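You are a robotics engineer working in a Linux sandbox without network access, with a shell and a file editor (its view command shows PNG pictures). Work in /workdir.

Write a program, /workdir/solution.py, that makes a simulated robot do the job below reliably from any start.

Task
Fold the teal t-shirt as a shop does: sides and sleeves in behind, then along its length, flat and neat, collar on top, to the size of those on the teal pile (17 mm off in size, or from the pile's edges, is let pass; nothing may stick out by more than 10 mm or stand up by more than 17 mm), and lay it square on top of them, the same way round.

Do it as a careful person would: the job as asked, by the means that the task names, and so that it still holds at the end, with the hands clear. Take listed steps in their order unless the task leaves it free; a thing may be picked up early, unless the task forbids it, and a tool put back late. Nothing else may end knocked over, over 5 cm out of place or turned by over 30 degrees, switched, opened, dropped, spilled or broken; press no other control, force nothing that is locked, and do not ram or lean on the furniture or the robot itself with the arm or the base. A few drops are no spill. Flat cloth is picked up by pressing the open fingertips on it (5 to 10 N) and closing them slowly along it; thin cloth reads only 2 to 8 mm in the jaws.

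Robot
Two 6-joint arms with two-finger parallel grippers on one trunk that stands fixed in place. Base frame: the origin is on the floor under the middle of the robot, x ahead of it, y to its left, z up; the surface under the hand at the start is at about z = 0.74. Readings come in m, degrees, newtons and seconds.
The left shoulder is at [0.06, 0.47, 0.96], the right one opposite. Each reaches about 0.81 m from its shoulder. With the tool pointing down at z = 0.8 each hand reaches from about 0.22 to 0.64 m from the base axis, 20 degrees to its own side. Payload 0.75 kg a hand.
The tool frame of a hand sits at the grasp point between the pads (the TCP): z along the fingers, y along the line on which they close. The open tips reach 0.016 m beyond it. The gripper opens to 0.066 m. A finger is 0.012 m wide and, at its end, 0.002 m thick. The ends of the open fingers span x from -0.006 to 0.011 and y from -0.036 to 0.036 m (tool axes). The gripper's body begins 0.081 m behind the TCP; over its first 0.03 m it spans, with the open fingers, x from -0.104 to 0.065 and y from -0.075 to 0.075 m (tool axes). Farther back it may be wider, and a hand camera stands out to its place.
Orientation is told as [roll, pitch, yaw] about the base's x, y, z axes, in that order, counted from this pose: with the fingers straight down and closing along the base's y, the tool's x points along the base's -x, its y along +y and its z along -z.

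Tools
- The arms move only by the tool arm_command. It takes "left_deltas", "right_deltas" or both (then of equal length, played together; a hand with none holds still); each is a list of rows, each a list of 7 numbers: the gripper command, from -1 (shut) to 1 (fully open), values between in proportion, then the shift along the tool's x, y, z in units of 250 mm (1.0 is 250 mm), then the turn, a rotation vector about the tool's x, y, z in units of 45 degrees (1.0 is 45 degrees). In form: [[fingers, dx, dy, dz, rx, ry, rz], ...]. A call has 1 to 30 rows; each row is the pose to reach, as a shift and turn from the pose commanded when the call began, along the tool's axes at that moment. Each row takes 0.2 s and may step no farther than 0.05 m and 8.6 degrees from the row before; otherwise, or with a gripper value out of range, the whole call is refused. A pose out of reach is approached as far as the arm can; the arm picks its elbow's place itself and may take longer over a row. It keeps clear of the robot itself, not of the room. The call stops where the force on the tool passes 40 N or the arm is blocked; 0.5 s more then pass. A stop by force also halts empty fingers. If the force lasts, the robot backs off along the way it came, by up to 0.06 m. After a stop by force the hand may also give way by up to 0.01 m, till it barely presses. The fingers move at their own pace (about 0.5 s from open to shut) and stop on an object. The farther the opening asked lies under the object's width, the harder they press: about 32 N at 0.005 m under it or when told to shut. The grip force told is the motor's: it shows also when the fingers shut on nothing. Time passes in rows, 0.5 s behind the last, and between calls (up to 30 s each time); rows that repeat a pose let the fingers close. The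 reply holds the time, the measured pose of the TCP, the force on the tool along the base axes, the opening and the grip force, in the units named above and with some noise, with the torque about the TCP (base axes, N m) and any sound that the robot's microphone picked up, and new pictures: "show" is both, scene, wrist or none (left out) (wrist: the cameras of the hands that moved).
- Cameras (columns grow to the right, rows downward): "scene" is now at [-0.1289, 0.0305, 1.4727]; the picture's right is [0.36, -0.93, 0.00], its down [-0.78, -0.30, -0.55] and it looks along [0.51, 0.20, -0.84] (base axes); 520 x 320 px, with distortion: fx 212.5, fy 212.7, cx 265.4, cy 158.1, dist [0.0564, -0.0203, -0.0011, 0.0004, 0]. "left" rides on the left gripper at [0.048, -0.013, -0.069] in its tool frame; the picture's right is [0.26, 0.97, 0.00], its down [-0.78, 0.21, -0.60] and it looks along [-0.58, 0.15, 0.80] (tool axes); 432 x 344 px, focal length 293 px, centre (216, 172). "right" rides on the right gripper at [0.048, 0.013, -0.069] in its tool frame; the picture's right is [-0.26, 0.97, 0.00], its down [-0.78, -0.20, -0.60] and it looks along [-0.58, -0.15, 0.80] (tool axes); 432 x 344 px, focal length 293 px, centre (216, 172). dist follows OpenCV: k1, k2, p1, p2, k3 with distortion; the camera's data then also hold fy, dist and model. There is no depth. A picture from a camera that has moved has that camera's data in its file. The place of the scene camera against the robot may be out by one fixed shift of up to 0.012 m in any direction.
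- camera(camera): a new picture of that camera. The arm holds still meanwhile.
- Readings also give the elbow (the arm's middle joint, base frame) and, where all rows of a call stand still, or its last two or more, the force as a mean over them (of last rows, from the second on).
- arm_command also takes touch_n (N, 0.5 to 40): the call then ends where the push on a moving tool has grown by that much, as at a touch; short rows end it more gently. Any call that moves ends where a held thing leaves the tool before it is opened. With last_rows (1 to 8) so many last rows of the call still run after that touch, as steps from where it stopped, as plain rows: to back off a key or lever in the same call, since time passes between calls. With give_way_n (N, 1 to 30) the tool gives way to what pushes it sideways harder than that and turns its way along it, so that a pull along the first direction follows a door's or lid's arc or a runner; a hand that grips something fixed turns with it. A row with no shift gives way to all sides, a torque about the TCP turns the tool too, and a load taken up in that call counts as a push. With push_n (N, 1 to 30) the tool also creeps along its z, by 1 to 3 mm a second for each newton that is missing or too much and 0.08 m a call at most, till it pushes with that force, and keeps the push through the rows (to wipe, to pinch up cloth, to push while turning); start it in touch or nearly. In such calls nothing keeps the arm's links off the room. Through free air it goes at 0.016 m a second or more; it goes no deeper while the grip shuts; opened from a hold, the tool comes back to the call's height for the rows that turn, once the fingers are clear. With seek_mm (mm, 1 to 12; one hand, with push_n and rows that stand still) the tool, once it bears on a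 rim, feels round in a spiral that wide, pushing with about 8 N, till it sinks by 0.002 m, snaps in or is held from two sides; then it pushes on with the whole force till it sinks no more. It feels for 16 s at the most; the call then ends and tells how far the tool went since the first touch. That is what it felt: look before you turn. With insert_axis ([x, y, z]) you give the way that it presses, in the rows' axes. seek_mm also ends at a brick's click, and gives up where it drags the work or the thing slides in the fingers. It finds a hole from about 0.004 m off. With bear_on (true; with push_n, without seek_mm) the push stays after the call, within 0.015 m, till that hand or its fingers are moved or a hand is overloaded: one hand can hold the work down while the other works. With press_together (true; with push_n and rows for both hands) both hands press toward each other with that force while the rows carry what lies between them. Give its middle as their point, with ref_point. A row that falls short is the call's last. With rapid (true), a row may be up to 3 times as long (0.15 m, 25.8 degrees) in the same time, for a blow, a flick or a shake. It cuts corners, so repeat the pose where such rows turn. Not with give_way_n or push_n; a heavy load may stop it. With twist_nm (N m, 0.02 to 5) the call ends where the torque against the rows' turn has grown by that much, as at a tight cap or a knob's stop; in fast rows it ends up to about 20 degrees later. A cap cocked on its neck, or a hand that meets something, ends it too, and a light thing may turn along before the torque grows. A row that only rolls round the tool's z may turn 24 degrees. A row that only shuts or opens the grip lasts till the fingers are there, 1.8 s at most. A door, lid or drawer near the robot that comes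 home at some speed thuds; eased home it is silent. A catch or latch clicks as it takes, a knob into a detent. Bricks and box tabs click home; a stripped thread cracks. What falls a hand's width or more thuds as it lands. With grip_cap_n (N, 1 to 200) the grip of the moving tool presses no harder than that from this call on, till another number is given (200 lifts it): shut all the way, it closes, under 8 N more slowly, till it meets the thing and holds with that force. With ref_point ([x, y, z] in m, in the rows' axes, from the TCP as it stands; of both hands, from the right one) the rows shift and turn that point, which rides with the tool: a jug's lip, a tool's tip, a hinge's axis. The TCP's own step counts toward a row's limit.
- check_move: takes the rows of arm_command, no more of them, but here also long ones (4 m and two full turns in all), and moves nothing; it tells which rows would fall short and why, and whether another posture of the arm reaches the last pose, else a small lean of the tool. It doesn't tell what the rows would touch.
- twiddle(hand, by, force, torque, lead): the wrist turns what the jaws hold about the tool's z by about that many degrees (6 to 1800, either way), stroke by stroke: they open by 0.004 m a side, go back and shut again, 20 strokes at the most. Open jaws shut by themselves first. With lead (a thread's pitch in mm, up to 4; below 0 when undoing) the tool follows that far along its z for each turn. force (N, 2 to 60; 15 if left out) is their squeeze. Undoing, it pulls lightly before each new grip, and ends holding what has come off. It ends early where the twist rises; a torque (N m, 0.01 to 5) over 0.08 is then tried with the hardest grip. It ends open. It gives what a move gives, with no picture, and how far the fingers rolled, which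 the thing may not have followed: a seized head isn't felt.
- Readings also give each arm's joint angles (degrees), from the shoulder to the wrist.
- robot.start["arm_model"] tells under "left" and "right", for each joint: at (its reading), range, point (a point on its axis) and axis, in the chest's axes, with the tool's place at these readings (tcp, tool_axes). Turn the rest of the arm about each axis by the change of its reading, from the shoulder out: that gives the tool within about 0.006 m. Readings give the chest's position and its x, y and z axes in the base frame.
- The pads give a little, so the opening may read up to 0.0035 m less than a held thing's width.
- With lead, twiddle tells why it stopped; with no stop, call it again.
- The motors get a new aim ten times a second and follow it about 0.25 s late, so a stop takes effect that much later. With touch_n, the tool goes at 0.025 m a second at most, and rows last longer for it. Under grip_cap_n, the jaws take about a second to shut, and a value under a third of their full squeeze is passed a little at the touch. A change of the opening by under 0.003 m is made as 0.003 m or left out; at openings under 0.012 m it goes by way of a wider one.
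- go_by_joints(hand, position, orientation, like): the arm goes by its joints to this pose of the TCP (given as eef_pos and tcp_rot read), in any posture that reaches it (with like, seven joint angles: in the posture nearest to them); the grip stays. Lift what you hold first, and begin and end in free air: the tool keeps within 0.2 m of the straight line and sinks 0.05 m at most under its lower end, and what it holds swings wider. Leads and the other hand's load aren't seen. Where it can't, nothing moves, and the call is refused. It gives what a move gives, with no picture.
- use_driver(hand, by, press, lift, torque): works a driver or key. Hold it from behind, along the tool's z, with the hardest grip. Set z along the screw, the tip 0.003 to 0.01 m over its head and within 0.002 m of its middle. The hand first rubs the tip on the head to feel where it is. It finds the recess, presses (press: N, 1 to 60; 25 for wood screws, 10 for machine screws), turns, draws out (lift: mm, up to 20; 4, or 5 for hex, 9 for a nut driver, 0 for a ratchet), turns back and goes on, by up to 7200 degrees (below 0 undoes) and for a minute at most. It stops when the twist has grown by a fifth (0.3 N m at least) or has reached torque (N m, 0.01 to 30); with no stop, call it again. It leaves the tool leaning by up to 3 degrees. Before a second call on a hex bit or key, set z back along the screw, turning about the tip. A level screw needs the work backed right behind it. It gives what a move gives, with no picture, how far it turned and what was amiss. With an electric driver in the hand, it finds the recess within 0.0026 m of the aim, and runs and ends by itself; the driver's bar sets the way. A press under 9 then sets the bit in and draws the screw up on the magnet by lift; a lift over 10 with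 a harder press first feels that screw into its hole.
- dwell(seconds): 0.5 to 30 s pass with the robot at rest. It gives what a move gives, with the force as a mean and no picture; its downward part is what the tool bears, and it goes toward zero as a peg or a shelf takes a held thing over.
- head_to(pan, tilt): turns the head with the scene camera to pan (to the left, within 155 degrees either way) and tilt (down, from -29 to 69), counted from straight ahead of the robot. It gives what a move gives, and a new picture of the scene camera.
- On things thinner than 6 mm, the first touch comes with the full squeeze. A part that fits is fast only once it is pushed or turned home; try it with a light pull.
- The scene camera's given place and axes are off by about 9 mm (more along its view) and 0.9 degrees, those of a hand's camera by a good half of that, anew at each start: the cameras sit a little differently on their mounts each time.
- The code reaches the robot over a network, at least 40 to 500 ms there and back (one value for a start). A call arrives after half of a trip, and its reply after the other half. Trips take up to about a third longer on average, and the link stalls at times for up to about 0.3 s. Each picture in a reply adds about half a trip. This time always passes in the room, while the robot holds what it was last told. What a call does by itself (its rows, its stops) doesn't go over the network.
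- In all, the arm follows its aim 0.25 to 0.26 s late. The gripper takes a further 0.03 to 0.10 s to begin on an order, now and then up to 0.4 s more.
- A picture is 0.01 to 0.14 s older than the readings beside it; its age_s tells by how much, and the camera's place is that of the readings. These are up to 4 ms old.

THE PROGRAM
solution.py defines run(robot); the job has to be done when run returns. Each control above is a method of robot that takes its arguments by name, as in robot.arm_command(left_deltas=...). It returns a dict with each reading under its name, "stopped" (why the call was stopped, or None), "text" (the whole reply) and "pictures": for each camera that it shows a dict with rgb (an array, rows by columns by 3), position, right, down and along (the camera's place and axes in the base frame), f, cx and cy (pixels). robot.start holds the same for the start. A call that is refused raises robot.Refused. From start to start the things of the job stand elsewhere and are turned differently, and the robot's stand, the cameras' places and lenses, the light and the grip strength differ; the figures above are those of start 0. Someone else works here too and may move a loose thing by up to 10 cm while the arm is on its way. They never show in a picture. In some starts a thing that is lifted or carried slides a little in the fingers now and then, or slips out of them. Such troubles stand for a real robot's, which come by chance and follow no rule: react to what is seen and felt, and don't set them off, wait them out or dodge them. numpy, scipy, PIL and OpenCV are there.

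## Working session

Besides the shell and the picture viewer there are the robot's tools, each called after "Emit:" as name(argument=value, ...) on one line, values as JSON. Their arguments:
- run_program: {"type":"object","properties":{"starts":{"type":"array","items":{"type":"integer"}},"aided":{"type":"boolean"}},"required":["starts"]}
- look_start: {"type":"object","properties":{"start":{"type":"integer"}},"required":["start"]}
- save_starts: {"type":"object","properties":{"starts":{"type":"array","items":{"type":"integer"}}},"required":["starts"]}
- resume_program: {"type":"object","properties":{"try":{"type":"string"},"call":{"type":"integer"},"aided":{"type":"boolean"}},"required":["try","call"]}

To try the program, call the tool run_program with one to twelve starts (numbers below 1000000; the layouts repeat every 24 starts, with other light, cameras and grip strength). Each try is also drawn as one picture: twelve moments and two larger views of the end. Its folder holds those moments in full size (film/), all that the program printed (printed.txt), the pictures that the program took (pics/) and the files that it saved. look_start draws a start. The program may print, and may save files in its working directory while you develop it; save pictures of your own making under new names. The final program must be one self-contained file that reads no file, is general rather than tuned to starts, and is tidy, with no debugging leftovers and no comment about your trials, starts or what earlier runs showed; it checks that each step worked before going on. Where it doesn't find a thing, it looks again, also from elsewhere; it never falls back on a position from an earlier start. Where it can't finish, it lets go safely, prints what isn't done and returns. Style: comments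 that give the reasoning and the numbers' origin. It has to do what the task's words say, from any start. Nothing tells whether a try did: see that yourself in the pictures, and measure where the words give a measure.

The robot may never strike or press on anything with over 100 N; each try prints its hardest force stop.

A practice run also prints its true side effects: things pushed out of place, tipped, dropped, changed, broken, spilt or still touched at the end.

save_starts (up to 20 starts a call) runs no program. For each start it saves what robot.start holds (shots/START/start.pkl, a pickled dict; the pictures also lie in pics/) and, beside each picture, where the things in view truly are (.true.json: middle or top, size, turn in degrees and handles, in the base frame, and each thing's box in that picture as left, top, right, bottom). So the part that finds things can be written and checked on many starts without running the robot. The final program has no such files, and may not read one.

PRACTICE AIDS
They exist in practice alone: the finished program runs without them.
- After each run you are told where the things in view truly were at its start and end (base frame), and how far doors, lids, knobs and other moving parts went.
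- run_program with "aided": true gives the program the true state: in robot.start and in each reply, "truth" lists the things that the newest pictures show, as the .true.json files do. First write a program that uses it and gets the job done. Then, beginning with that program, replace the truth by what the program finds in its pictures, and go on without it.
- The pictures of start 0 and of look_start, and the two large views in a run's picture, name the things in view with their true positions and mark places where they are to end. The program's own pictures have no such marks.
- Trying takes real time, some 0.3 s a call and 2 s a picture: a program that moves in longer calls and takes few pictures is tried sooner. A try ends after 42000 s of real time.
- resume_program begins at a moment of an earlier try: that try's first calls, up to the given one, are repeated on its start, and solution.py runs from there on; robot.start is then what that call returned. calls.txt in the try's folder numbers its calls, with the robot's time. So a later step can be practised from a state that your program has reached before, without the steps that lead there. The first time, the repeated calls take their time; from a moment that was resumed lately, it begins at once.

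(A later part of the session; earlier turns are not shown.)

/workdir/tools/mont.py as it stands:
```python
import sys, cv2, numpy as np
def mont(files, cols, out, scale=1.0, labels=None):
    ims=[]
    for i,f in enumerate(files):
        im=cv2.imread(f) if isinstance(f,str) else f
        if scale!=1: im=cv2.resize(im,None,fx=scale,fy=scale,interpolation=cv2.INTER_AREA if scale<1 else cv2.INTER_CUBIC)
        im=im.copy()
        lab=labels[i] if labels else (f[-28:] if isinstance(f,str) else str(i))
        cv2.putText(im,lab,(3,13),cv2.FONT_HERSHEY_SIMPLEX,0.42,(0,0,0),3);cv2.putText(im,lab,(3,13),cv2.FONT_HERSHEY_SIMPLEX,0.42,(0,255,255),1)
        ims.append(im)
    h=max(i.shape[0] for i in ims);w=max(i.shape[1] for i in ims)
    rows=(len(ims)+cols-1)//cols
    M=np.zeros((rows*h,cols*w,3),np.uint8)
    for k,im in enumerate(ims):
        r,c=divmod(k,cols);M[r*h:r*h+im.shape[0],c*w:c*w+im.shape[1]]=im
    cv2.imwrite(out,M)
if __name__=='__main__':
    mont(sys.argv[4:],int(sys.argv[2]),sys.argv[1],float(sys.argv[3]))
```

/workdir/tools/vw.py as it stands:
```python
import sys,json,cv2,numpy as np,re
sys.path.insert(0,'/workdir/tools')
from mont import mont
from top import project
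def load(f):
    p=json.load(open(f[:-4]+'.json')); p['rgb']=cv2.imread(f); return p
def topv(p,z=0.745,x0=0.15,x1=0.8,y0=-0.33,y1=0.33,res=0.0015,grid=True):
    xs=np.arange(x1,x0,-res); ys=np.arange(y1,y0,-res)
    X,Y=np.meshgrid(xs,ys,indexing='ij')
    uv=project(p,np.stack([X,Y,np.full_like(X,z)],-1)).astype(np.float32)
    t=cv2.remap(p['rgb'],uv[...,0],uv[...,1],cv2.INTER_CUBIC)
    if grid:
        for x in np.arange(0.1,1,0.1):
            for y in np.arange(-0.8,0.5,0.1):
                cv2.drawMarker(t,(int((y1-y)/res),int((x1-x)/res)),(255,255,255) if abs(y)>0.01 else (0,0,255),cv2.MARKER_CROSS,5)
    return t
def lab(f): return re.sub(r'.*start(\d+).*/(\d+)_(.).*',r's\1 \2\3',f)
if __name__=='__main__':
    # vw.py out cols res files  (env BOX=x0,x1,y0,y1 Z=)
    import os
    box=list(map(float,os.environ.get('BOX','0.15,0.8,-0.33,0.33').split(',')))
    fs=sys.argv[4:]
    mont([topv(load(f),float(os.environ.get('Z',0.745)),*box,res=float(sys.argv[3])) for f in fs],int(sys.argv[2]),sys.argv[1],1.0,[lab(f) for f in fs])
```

Emit:
run_program(starts=[0,1,2,4,6,7,8,9,10,12,13,15], aided=true)

```text
start 0: the program ran to its end; ended at 148 s after 44 calls; force stops 0; side effects: souvenir tee is still touched; picture: runs/028_start0/film.png
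truly, at the start (base frame, m): teal t-shirt middle [0.423, 0.073, 0.768], its own corners (two of the hem, then the upper outer ends) [[0.37, 0.112, 0.742], [0.367, 0.02, 0.742], [0.386, -0.016, 0.741], [0.41, 0.166, 0.741]], the middle of its top edge [0.51, 0.02, 0.742], 21% lying open; folded teal t-shirt middle [0.45, -0.392, 0.792], turned -94.0 degrees
truly, at the end (base frame, m): teal t-shirt middle [0.303, 0.026, 0.829], its own corners (two of the hem, then the upper outer ends) [[0.502, 0.035, 0.762], [0.443, -0.053, 0.756], [0.239, 0.043, 0.918], [0.274, 0.024, 0.9]], the middle of its top edge [0.201, 0.027, 0.97], 35% lying open
TROUBLE a move was cut short

start 1: the program ran to its end; ended at 252 s after 76 calls; force stops 0; side effects: none; picture: runs/028_start1/film.png
truly, at the start (base frame, m): teal t-shirt middle [0.398, 0.022, 0.768], its own corners (two of the hem, then the upper outer ends) [[0.335, 0.039, 0.742], [0.365, -0.048, 0.742], [0.395, -0.075, 0.741], [0.353, 0.104, 0.741]], the middle of its top edge [0.498, 0.003, 0.742], 21% lying open
truly, at the end (base frame, m): teal t-shirt middle [0.502, -0.532, 0.809], its own corners (two of the hem, then the upper outer ends) [[0.646, -0.529, 0.772], [0.605, -0.606, 0.782], [0.484, -0.541, 0.822], [0.536, -0.503, 0.811]], the middle of its top edge [0.578, -0.577, 0.81], 28% lying open; folded teal t-shirt middle [0.501, -0.489, 0.792], turned -91.0 degrees; folded teal t-shirt middle [0.506, -0.496, 0.771], turned -90.0 degrees; folded teal t-shirt middle [0.51, -0.492, 0.75], turned -93.0 degrees

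start 2: the program ran to its end; ended at 170 s after 55 calls; force stops 0; side effects: none; picture: runs/028_start2/film.png
truly, at the start (base frame, m): teal t-shirt middle [0.386, -0.03, 0.768], its own corners (two of the hem, then the upper outer ends) [[0.321, -0.022, 0.742], [0.363, -0.104, 0.742], [0.397, -0.125, 0.741], [0.329, 0.045, 0.741]], the middle of its top edge [0.487, -0.034, 0.742], 20% lying open; folded teal t-shirt middle [0.357, -0.592, 0.792], turned -117.0 degrees; folded teal t-shirt middle [0.356, -0.596, 0.771], turned -116.0 degrees; folded teal t-shirt middle [0.363, -0.593, 0.75], turned -119.0 degrees
truly, at the end (base frame, m): teal t-shirt middle [0.651, -0.457, 0.755], its own corners (two of the hem, then the upper outer ends) [[0.791, -0.526, 0.742], [0.634, -0.518, 0.748], [0.65, -0.535, 0.745], [0.666, -0.404, 0.745]], the middle of its top edge [0.753, -0.52, 0.748], 33% lying open; folded teal t-shirt middle [0.357, -0.592, 0.792], turned -117.0 degrees; folded teal t-shirt middle [0.356, -0.596, 0.771], turned -116.0 degrees; folded teal t-shirt middle [0.363, -0.593, 0.75], turned -119.0 degrees
TROUBLE the print is not on top of the folded shirt

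start 4: the program ran to its end; ended at 202 s after 66 calls; force stops 0; side effects: none; picture: runs/028_start4/film.png
truly, at the start (base frame, m): teal t-shirt middle [0.535, -0.14, 0.768], its own corners (two of the hem, then the upper outer ends) [[0.474, -0.116, 0.742], [0.494, -0.206, 0.742], [0.521, -0.236, 0.741], [0.499, -0.054, 0.741]], the middle of its top edge [0.632, -0.17, 0.742], 20% lying open; folded teal t-shirt middle [0.541, -0.53, 0.792], turned -78.0 degrees
truly, at the end (base frame, m): teal t-shirt middle [0.576, -0.58, 0.805], its own corners (two of the hem, then the upper outer ends) [[0.704, -0.528, 0.747], [0.656, -0.626, 0.768], [0.615, -0.63, 0.808], [0.624, -0.467, 0.8]], the middle of its top edge [0.63, -0.658, 0.795], 29% lying open; folded teal t-shirt middle [0.523, -0.542, 0.792], turned -98.0 degrees; folded teal t-shirt middle [0.547, -0.531, 0.771], turned -77.0 degrees

start 6: the program ran to its end; ended at 168 s after 58 calls; force stops 0; side effects: souvenir tee is still touched; picture: runs/028_start6/film.png
truly, at the start (base frame, m): teal t-shirt middle [0.457, 0.142, 0.768], its own corners (two of the hem, then the upper outer ends) [[0.392, 0.152, 0.742], [0.431, 0.069, 0.742], [0.465, 0.046, 0.741], [0.403, 0.218, 0.741]], the middle of its top edge [0.558, 0.134, 0.742], 21% lying open; folded teal t-shirt middle [0.473, -0.405, 0.792], turned -57.0 degrees; folded teal t-shirt middle [0.479, -0.413, 0.771], turned -56.0 degrees; folded teal t-shirt middle [0.48, -0.405, 0.75], turned -59.0 degrees
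truly, at the end (base frame, m): teal t-shirt middle [0.443, -0.036, 0.747], its own corners (two of the hem, then the upper outer ends) [[0.665, -0.051, 0.759], [0.645, -0.129, 0.753], [0.334, 0.028, 0.748], [0.332, -0.025, 0.772]], the middle of its top edge [0.259, 0.012, 0.751], 54% lying open; folded teal t-shirt middle [0.473, -0.405, 0.792], turned -57.0 degrees; folded teal t-shirt middle [0.48, -0.405, 0.75], turned -59.0 degrees; folded teal t-shirt middle [0.479, -0.413, 0.771], turned -56.0 degrees
TROUBLE the cloth does not come into the fingers

start 7: the program ran to its end; ended at 171 s after 60 calls; force stops 0; side effects: none; picture: runs/028_start7/film.png
truly, at the start (base frame, m): teal t-shirt middle [0.464, -0.069, 0.768], its own corners (two of the hem, then the upper outer ends) [[0.412, -0.03, 0.742], [0.407, -0.121, 0.742], [0.425, -0.158, 0.741], [0.454, 0.023, 0.741]], the middle of its top edge [0.549, -0.125, 0.742], 20% lying open; folded teal t-shirt middle [0.427, -0.647, 0.792], turned -112.0 degrees; folded teal t-shirt middle [0.426, -0.655, 0.771], turned -110.0 degrees; folded teal t-shirt middle [0.433, -0.649, 0.75], turned -113.0 degrees
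truly, at the end (base frame, m): teal t-shirt middle [0.705, -0.478, 0.754], its own corners (two of the hem, then the upper outer ends) [[0.832, -0.463, 0.755], [0.752, -0.54, 0.748], [0.659, -0.492, 0.756], [0.758, -0.45, 0.744]], the middle of its top edge [0.808, -0.538, 0.742], 30% lying open; folded teal t-shirt middle [0.427, -0.647, 0.792], turned -112.0 degrees; folded teal t-shirt middle [0.426, -0.655, 0.771], turned -110.0 degrees; folded teal t-shirt middle [0.433, -0.649, 0.75], turned -113.0 degrees
TROUBLE the print is not on top of the folded shirt

start 8: the program ran to its end; ended at 202 s after 61 calls; force stops 0; side effects: none; picture: runs/028_start8/film.png
truly, at the start (base frame, m): teal t-shirt middle [0.381, -0.036, 0.768], its own corners (two of the hem, then the upper outer ends) [[0.33, 0.005, 0.742], [0.321, -0.086, 0.742], [0.338, -0.123, 0.741], [0.373, 0.057, 0.741]], the middle of its top edge [0.464, -0.095, 0.742], 20% lying open; folded teal t-shirt middle [0.325, -0.515, 0.792], turned -70.0 degrees; folded teal t-shirt middle [0.331, -0.522, 0.771], turned -69.0 degrees; folded teal t-shirt middle [0.335, -0.512, 0.75], turned -72.0 degrees
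truly, at the end (base frame, m): teal t-shirt middle [0.331, -0.547, 0.813], its own corners (two of the hem, then the upper outer ends) [[0.422, -0.535, 0.812], [0.41, -0.609, 0.811], [0.368, -0.567, 0.807], [0.354, -0.484, 0.811]], the middle of its top edge [0.435, -0.545, 0.797], 29% lying open; folded teal t-shirt middle [0.31, -0.532, 0.792], turned -84.0 degrees; folded teal t-shirt middle [0.331, -0.522, 0.771], turned -69.0 degrees; folded teal t-shirt middle [0.335, -0.512, 0.75], turned -72.0 degrees

start 9: the program ran to its end; ended at 184 s after 60 calls; force stops 0; side effects: none; picture: runs/028_start9/film.png
truly, at the start (base frame, m): teal t-shirt middle [0.358, -0.017, 0.768], its own corners (two of the hem, then the upper outer ends) [[0.307, 0.025, 0.742], [0.298, -0.067, 0.742], [0.315, -0.104, 0.741], [0.351, 0.076, 0.741]], the middle of its top edge [0.441, -0.076, 0.742], 21% lying open
truly, at the end (base frame, m): teal t-shirt middle [0.739, -0.414, 0.754], its own corners (two of the hem, then the upper outer ends) [[0.816, -0.428, 0.754], [0.746, -0.461, 0.749], [0.79, -0.44, 0.751], [0.787, -0.379, 0.749]], the middle of its top edge [0.796, -0.444, 0.772], 27% lying open; folded teal t-shirt middle [0.545, -0.595, 0.792], turned -119.0 degrees; folded teal t-shirt middle [0.55, -0.596, 0.75], turned -120.0 degrees; folded teal t-shirt middle [0.542, -0.598, 0.771], turned -118.0 degrees
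TROUBLE a corner is not where it was seen

start 10: the program ran to its end; ended at 149 s after 44 calls; force stops 0; side effects: souvenir tee is still touched; picture: runs/028_start10/film.png
truly, at the start (base frame, m): teal t-shirt middle [0.392, 0.057, 0.768], its own corners (two of the hem, then the upper outer ends) [[0.333, 0.086, 0.742], [0.345, -0.005, 0.742], [0.37, -0.037, 0.741], [0.364, 0.146, 0.741]], the middle of its top edge [0.486, 0.018, 0.742], 20% lying open; folded teal t-shirt middle [0.401, -0.423, 0.792], turned -119.0 degrees
truly, at the end (base frame, m): teal t-shirt middle [0.318, 0.002, 0.823], its own corners (two of the hem, then the upper outer ends) [[0.506, -0.019, 0.753], [0.476, -0.096, 0.755], [0.243, 0.072, 0.881], [0.28, 0.008, 0.879]], the middle of its top edge [0.193, 0.019, 0.949], 38% lying open
TROUBLE a move was cut short

start 12: the program ran to its end; ended at 163 s after 54 calls; force stops 0; side effects: souvenir tee is still touched; picture: runs/028_start12/film.png
truly, at the start (base frame, m): teal t-shirt middle [0.519, 0.007, 0.768], its own corners (two of the hem, then the upper outer ends) [[0.463, 0.041, 0.742], [0.469, -0.051, 0.742], [0.491, -0.085, 0.741], [0.497, 0.098, 0.741]], the middle of its top edge [0.611, -0.037, 0.742], 20% lying open; folded teal t-shirt middle [0.481, -0.469, 0.792], turned -102.0 degrees; folded teal t-shirt middle [0.483, -0.483, 0.771], turned -101.0 degrees; folded teal t-shirt middle [0.489, -0.476, 0.75], turned -103.0 degrees
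truly, at the end (base frame, m): teal t-shirt middle [0.322, 0.023, 0.825], its own corners (two of the hem, then the upper outer ends) [[0.556, 0.053, 0.744], [0.441, -0.062, 0.757], [0.22, 0.066, 0.92], [0.31, 0.025, 0.815]], the middle of its top edge [0.213, 0.102, 0.944], 42% lying open
TROUBLE a move was cut short

start 13: the program ran to its end; ended at 211 s after 61 calls; force stops 0; side effects: none; picture: runs/028_start13/film.png
truly, at the start (base frame, m): teal t-shirt middle [0.447, 0.078, 0.768], its own corners (two of the hem, then the upper outer ends) [[0.382, 0.09, 0.742], [0.419, 0.006, 0.742], [0.452, -0.018, 0.741], [0.395, 0.156, 0.741]], the middle of its top edge [0.548, 0.068, 0.742], 21% lying open
truly, at the end (base frame, m): teal t-shirt middle [0.4, -0.478, 0.81], its own corners (two of the hem, then the upper outer ends) [[0.552, -0.499, 0.78], [0.454, -0.583, 0.786], [0.405, -0.474, 0.81], [0.438, -0.39, 0.816]], the middle of its top edge [0.46, -0.536, 0.809], 28% lying open; folded teal t-shirt middle [0.417, -0.444, 0.792], turned -116.0 degrees; folded teal t-shirt middle [0.416, -0.448, 0.771], turned -115.0 degrees; folded teal t-shirt middle [0.423, -0.444, 0.75], turned -118.0 degrees

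start 15: the program ran to its end; ended at 60 s after 23 calls; force stops 0; side effects: souvenir tee is still touched; picture: runs/028_start15/film.png
truly, at the start (base frame, m): teal t-shirt middle [0.474, -0.141, 0.768], its own corners (two of the hem, then the upper outer ends) [[0.409, -0.131, 0.742], [0.448, -0.214, 0.742], [0.481, -0.237, 0.741], [0.42, -0.064, 0.741]], the middle of its top edge [0.575, -0.15, 0.742], 21% lying open
truly, at the end (base frame, m): teal t-shirt middle [0.678, 0.219, 0.826], its own corners (two of the hem, then the upper outer ends) [[0.75, 0.261, 0.76], [0.64, 0.174, 0.746], [0.716, 0.043, 0.748], [0.673, 0.253, 1.018]], the middle of its top edge [0.726, 0.233, 0.795], 20% lying open
TROUBLE the cloth slipped out of the fingers
```

```bash
cd /workdir && BOX=0.16,0.76,-0.32,0.36 python3 tools/pics.py v/a.png 6 0.9 028 'top:spread.let_go:-1,top:fold_near_side.let_go,top:smooth.press.stand:-1,top:fold_far_side.let_go,top:turn_strip.press.stand,top:fold_length.let_go' 0,1,2,4,6,7 && BOX=0.16,0.76,-0.32,0.36 python3 tools/pics.py v/b.png 6 0.9 028 'top:spread.let_go:-1,top:fold_near_side.let_go,top:smooth.press.stand:-1,top:fold_far_side.let_go,top:turn_strip.press.stand,top:fold_length.let_go' 8,9,10,12,13,15; grep -h "stopped\|reach\|AGAIN\|TROUBLE\|variant" runs/028_start{0,10,12,15}/log.txt | cut -c1-330
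```

```text
variant 9 {'span': 0.315, 'cuff': 0.006, 'pull': 0.025, 'short': 0.0, 'pre': -20}
[41] job.fold_length.pinch both t=138.7 real=1878  ["right hand out of reach, approached as far as the arm can: row 1 (row 1: the arm would meet the robot's body; short by 0.005 m and 0.0 degrees)"]
[44] job.fold_length.carry both t=147.2 real=2116  ['right hand out of reach, approached as far as the arm can: row 1 (row 1: joint 6 at its end (1 is at the shoulder); short by 0.03 m and 0.0 degrees)']
TROUBLE a move was cut short
variant 5 {'span': 0.315, 'cuff': 0.006, 'pull': 0.025, 'short': 0.0, 'pre': -20}
[44] job.fold_length.carry both t=148.3 real=2521  ['right hand out of reach, approached as far as the arm can: row 1 (row 1: joint 6 at its end (1 is at the shoulder); short by 0.03 m and 1.0 degrees)']
TROUBLE a move was cut short
variant 11 {'span': 0.315, 'cuff': 0.006, 'pull': 0.025, 'short': 0.0, 'pre': -20}
[41] job.fold_length.pinch both t=134.6 real=2027  ["right hand out of reach, approached as far as the arm can: row 1 (row 1: the arm would meet the robot's body; short by 0.007 m and 1.0 degrees)"]
[42] job.fold_length.pinch! both t=135.9 real=2059  ['right hand out of reach, approached as far as the arm can: row 1 (row 1: joint 6 at its end (1 is at the shoulder); short by 0.001 m and 0.0 degrees)']
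[44] job.fold_length.pinch both t=139.3 real=2147  ['right hand out of reach, approached as far as the arm can: row 1 (row 1: joint 6 at its end (1 is at the shoulder); short by 0.018 m and 5.0 degrees)']
[45] job.fold_length.pinch both t=141.1 real=2187  ['right hand out of reach, approached as far as the arm can: row 1 (row 1: joint 6 at its end (1 is at the shoulder); short by 0.012 m and 4.0 degrees)']
[46] job.fold_length.pinch both t=142.1 real=2210  ['right hand out of reach, approached as far as the arm can: row 1 (row 1: joint 6 at its end (1 is at the shoulder); short by 0.006 m and 4.0 degrees)']
[47] job.fold_length.pinch! both t=143.4 real=2240  ['right hand out of reach, approached as far as the arm can: row 1 (row 1: joint 6 at its end (1 is at the shoulder); short by 0.008 m and 3.0 degrees)']
[54] job.fold_length.carry both t=162.3 real=2681  ['right hand out of reach, approached as far as the arm can: row 1 (row 1: joint 6 at its end (1 is at the shoulder); short by 0.021 m and 1.0 degrees)']
TROUBLE a move was cut short
variant 8 {'span': 0.33, 'cuff': 0.006, 'pull': 0.025, 'short': 0.0, 'pre': -20}
AGAIN
[23] job.spread.carry both t=59.8 real=882 stopped in row 6 (right hand): the held thing left the tool; the commanded pose is now the measured one 
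TROUBLE the cloth slipped out of the fingers
```

View /workdir/v/a.png

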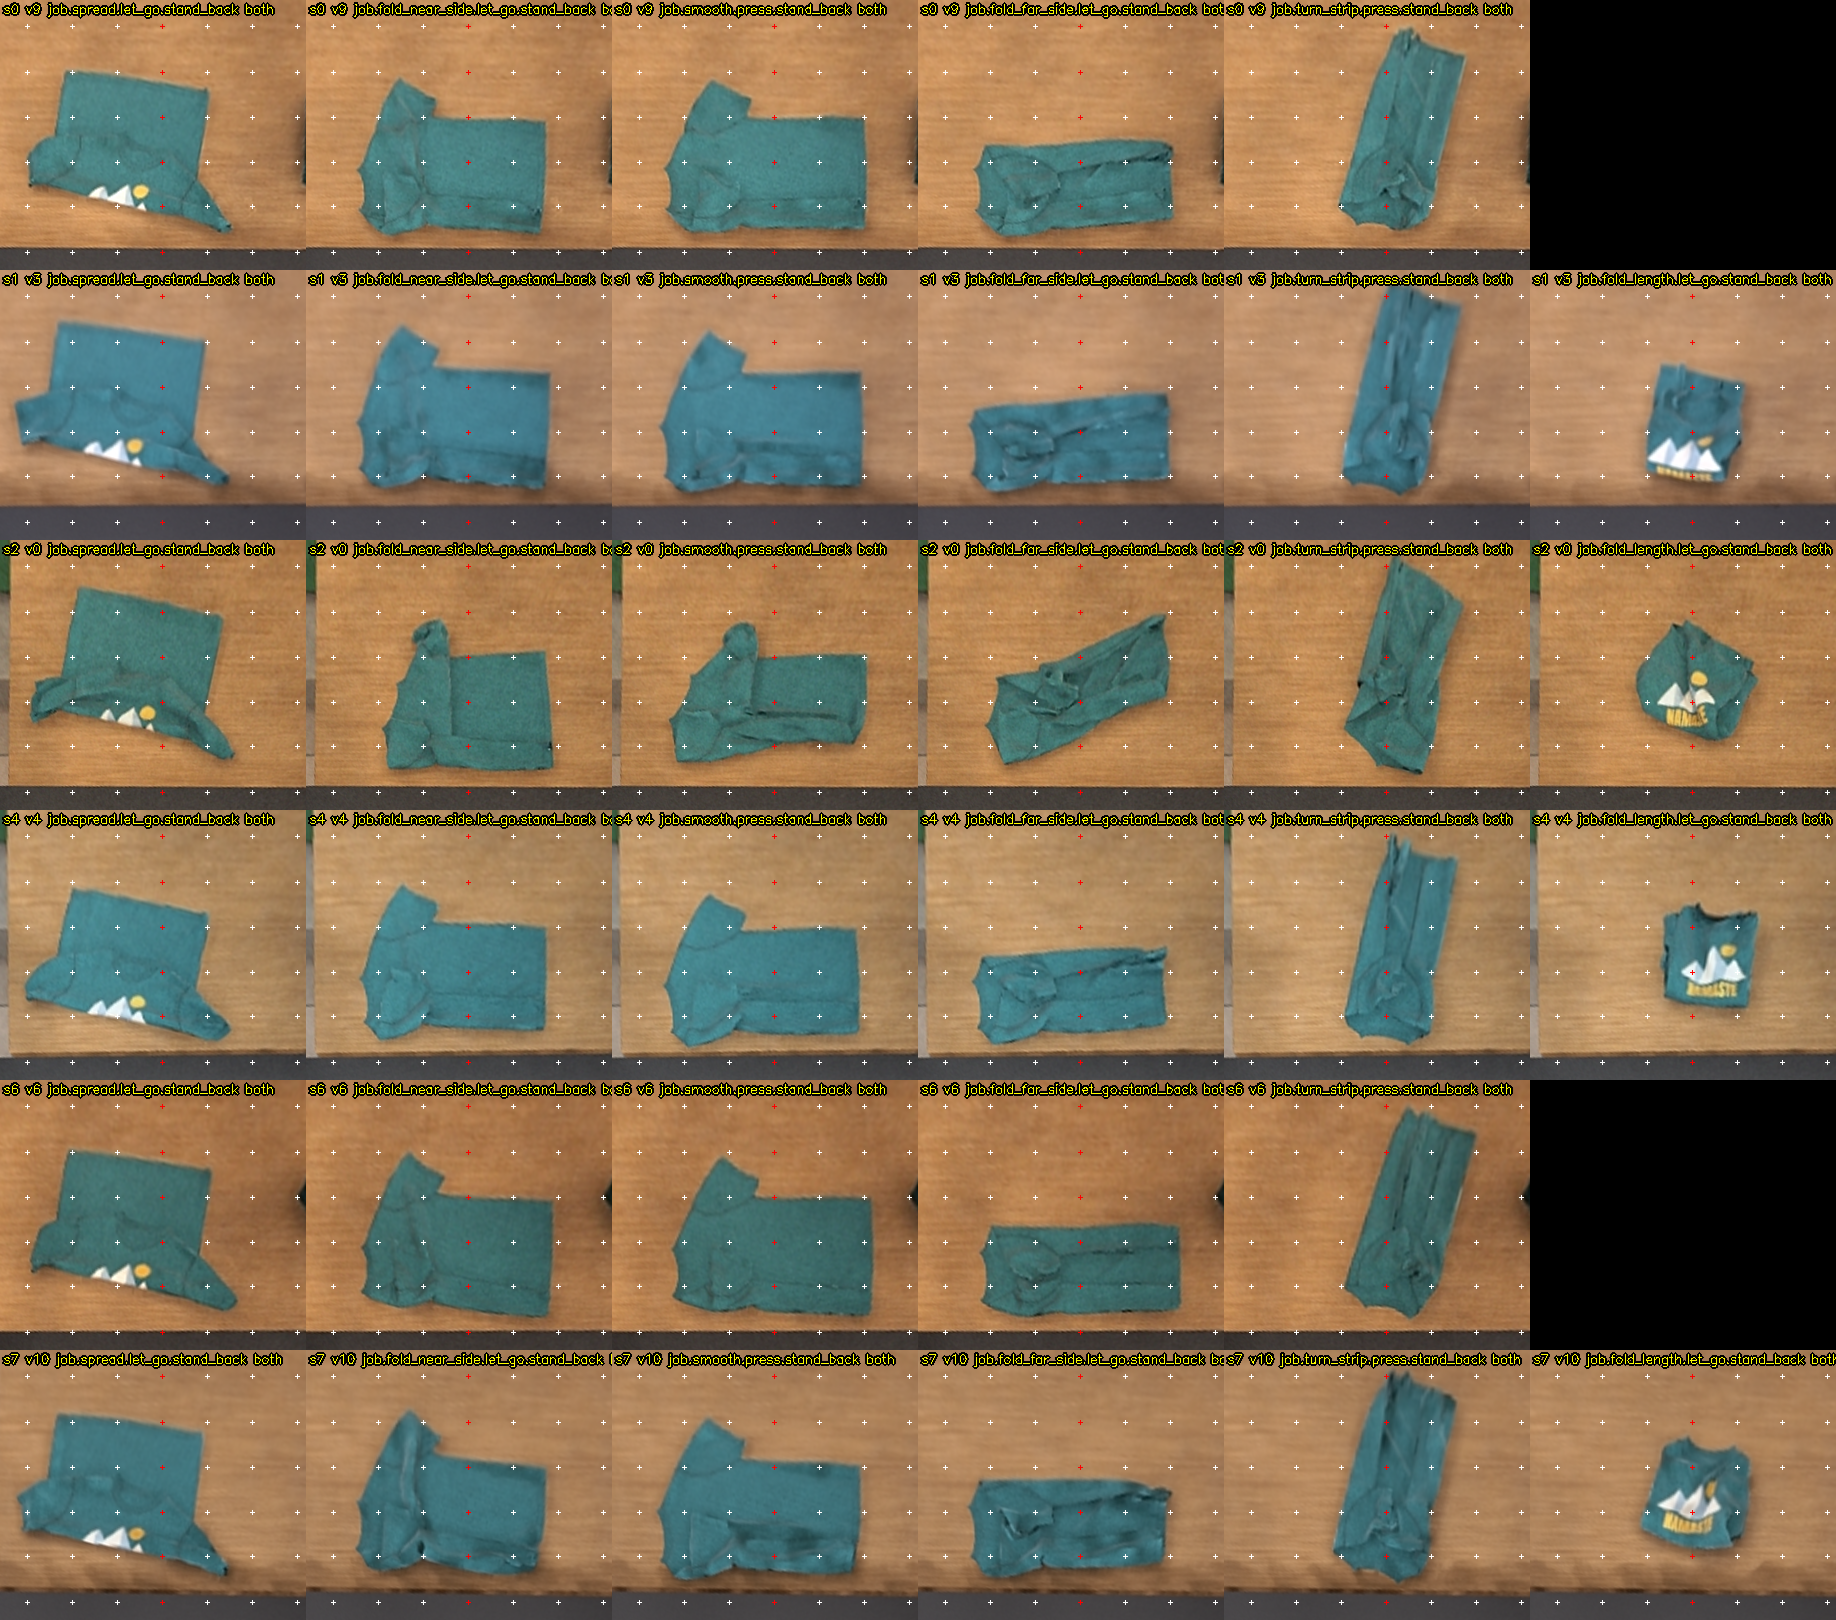

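View /workdir/v/b.png

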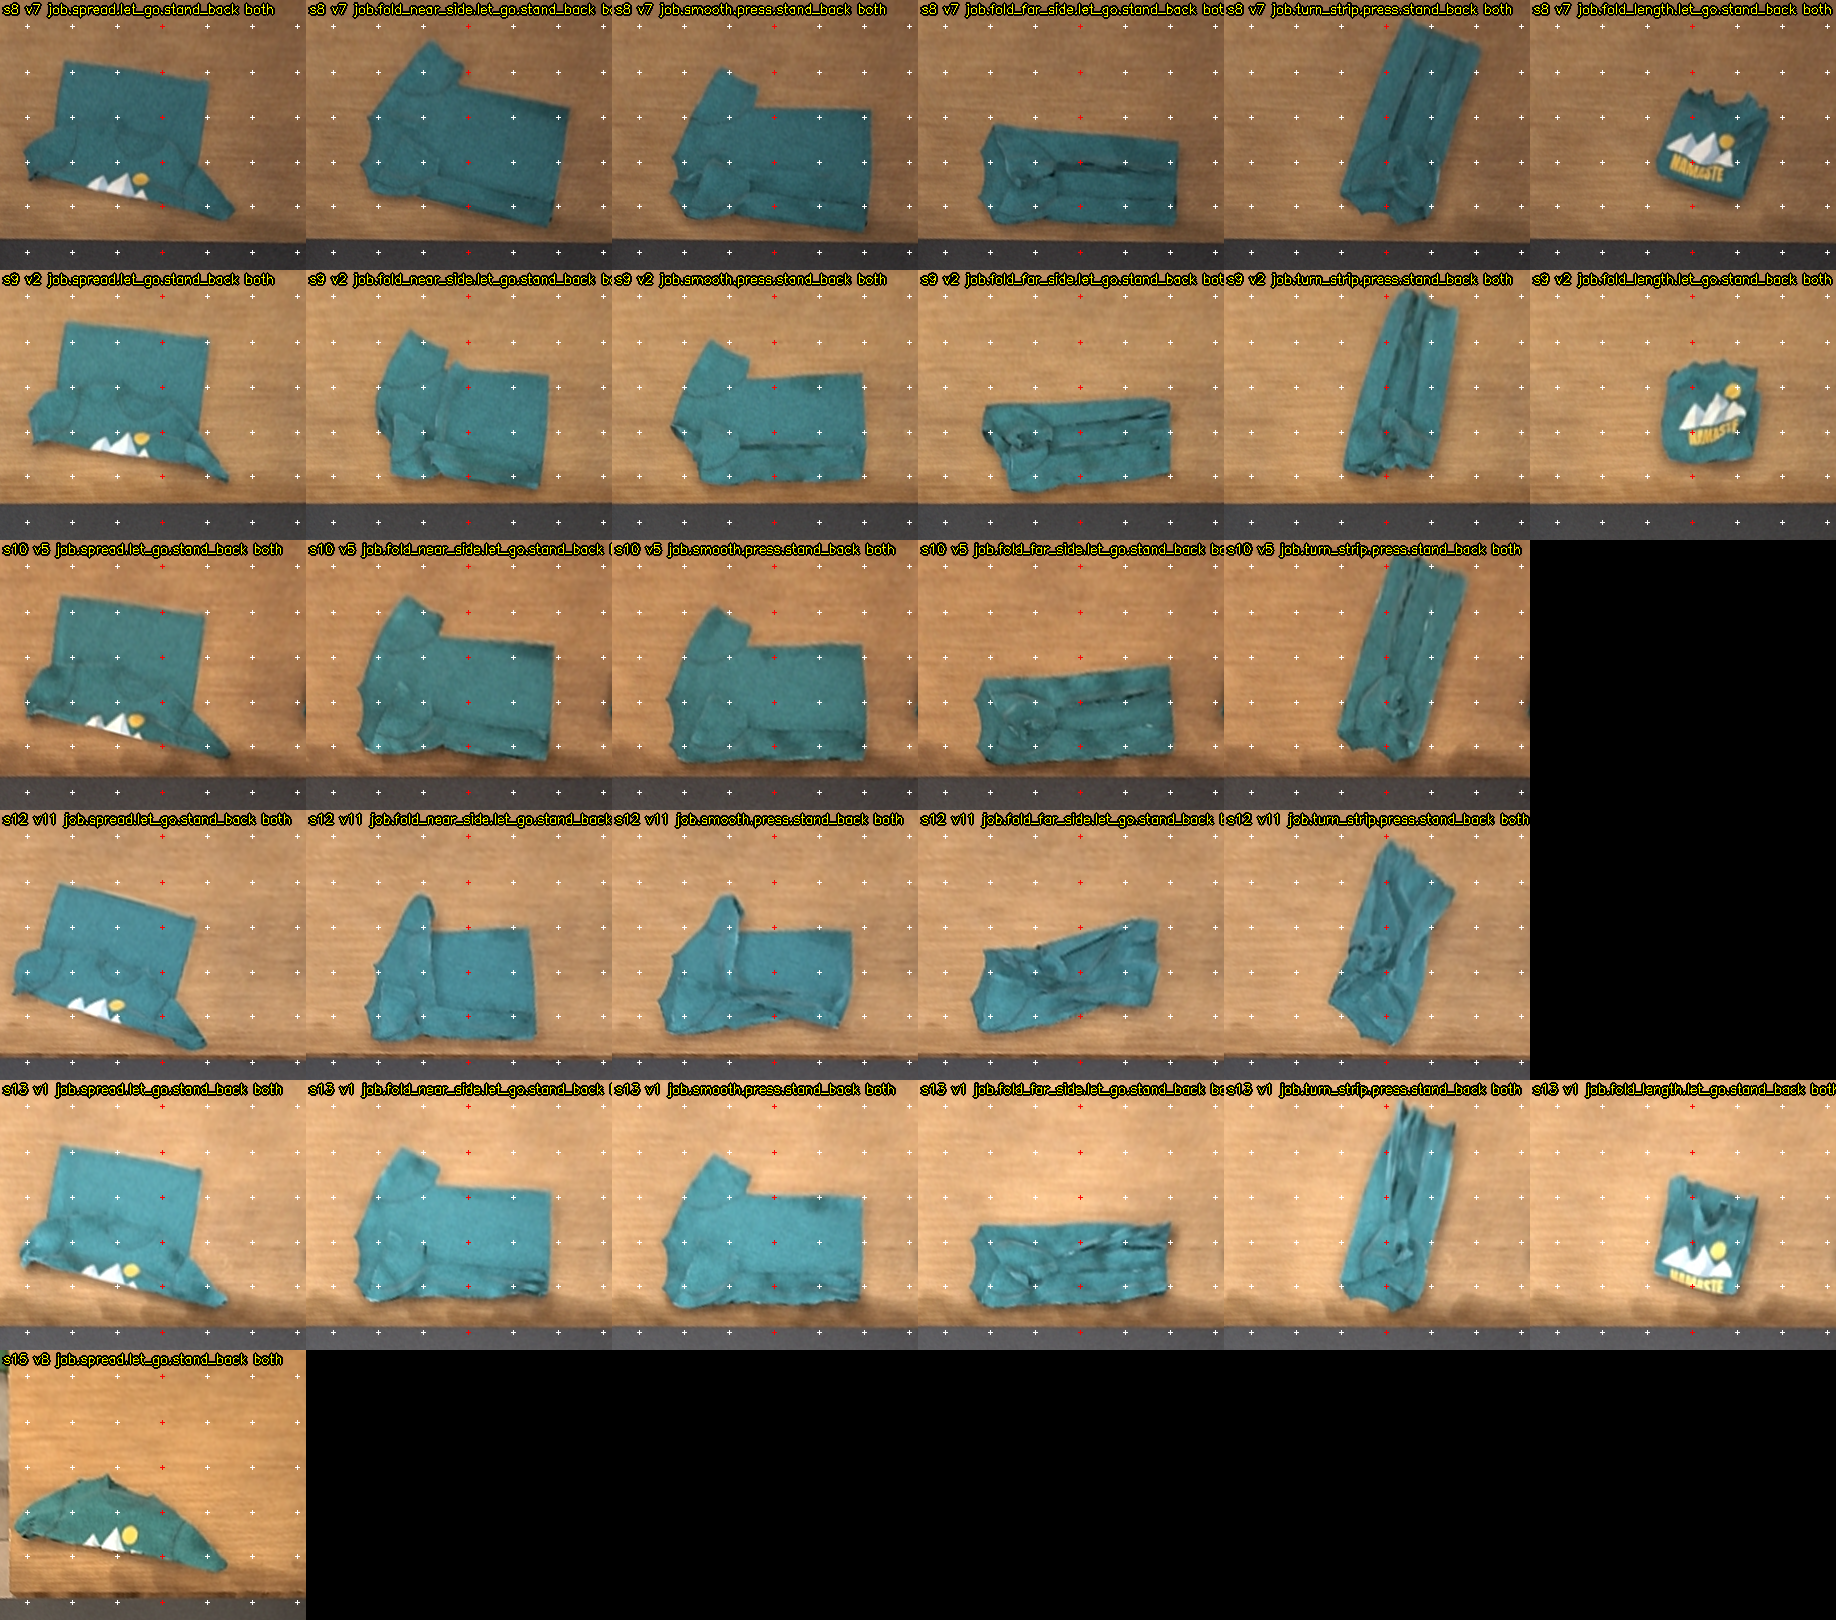

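```bash
cd /workdir && CROP=200,50,420,210 python3 tools/pics.py v/a.png 6 1.4 028 's:fold_length.let_go,s:stage.press.stand,s:tow_onto_pile.carry:0,s:tow_onto_pile.carry:1,s:tow_onto_pile.carry:2,s:tow_onto_pile.let_go' 1,4,8,13,7; python3 tools/pics.py v/b.png 5 0.8 028 'r:stage.press!:-1,r:tow_onto_pile right:0,r:tow_onto_pile.pinch right:0,r:tow_onto_pile.carry:1,r:job.look_down:-1' 1,4,8,13; grep -h "WAY\|TELL\|corner_close_up right" runs/028_start{4,8}/log.txt | cut -c1-260
```

```text
  > corner_close_up right [0.53, -0.2513] -> [ 0.5334 -0.2469]
  > corner_close_up right [0.5405, -0.106] -> [ 0.5298 -0.1021]
  > corner_close_up right [0.5016, -0.1856] -> [ 0.4982 -0.1812]
  > corner_close_up right [0.2671, -0.094] -> [ 0.2574 -0.0918]
  > corner_close_up right [0.4627, -0.648] -> [ 0.4614 -0.647 ]
  > corner_close_up right [0.6245, -0.3384] -> [ 0.6298 -0.3256]
WAY [[0.2498, 0.2874, -5.1752], [0.2769, 0.1861, 14.0858], [0.2669, 0.1073, 22.621], [0.2197, 0.051, 21.6489], [0.1354, 0.0173, 13.3344], [0.014, 0.006, 0.1071]] 0.4734334825281724
TELL laid [0.523, -0.542, 0.792] -98.0 [[-66, -90, 14], [109, -138, -34], [177, 61, -58], [5, 84, 12]] 0.852
TELL end [0.523, -0.542, 0.792] -98.0 [[-66, -90, 14], [109, -138, -34], [177, 61, -58], [5, 84, 12]] 0.852
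  > corner_close_up right [0.345, -0.1325] -> [ 0.3495 -0.1457]
  > corner_close_up right [0.5692, -0.0812] -> [ 0.5668 -0.0879]
  > corner_close_up right [0.501, -0.1945] -> [ 0.5077 -0.2045]
  > corner_close_up right [0.2698, -0.0707] -> [ 0.2643 -0.0771]
  > corner_close_up right [0.2392, -0.6188] -> [ 0.2321 -0.6416]
  > corner_close_up right [0.337, -0.2514] -> [ 0.3246 -0.2771]
WAY [[0.222, 0.319, -20.6405], [0.2463, 0.2063, 1.5894], [0.2377, 0.1187, 13.9352], [0.1961, 0.0561, 16.4176], [0.1215, 0.0185, 11.0829], [0.014, 0.006, 0.1148]] 0.47298327692946657
TELL laid [0.31, -0.532, 0.792] -84.0 [[-89, -99, 3], [97, -131, -2], [128, 70, 15], [-58, 87, 15]] 0.838
TELL end [0.31, -0.532, 0.792] -84.0 [[-89, -99, 3], [97, -131, -2], [128, 70, 15], [-58, 87, 15]] 0.838
```

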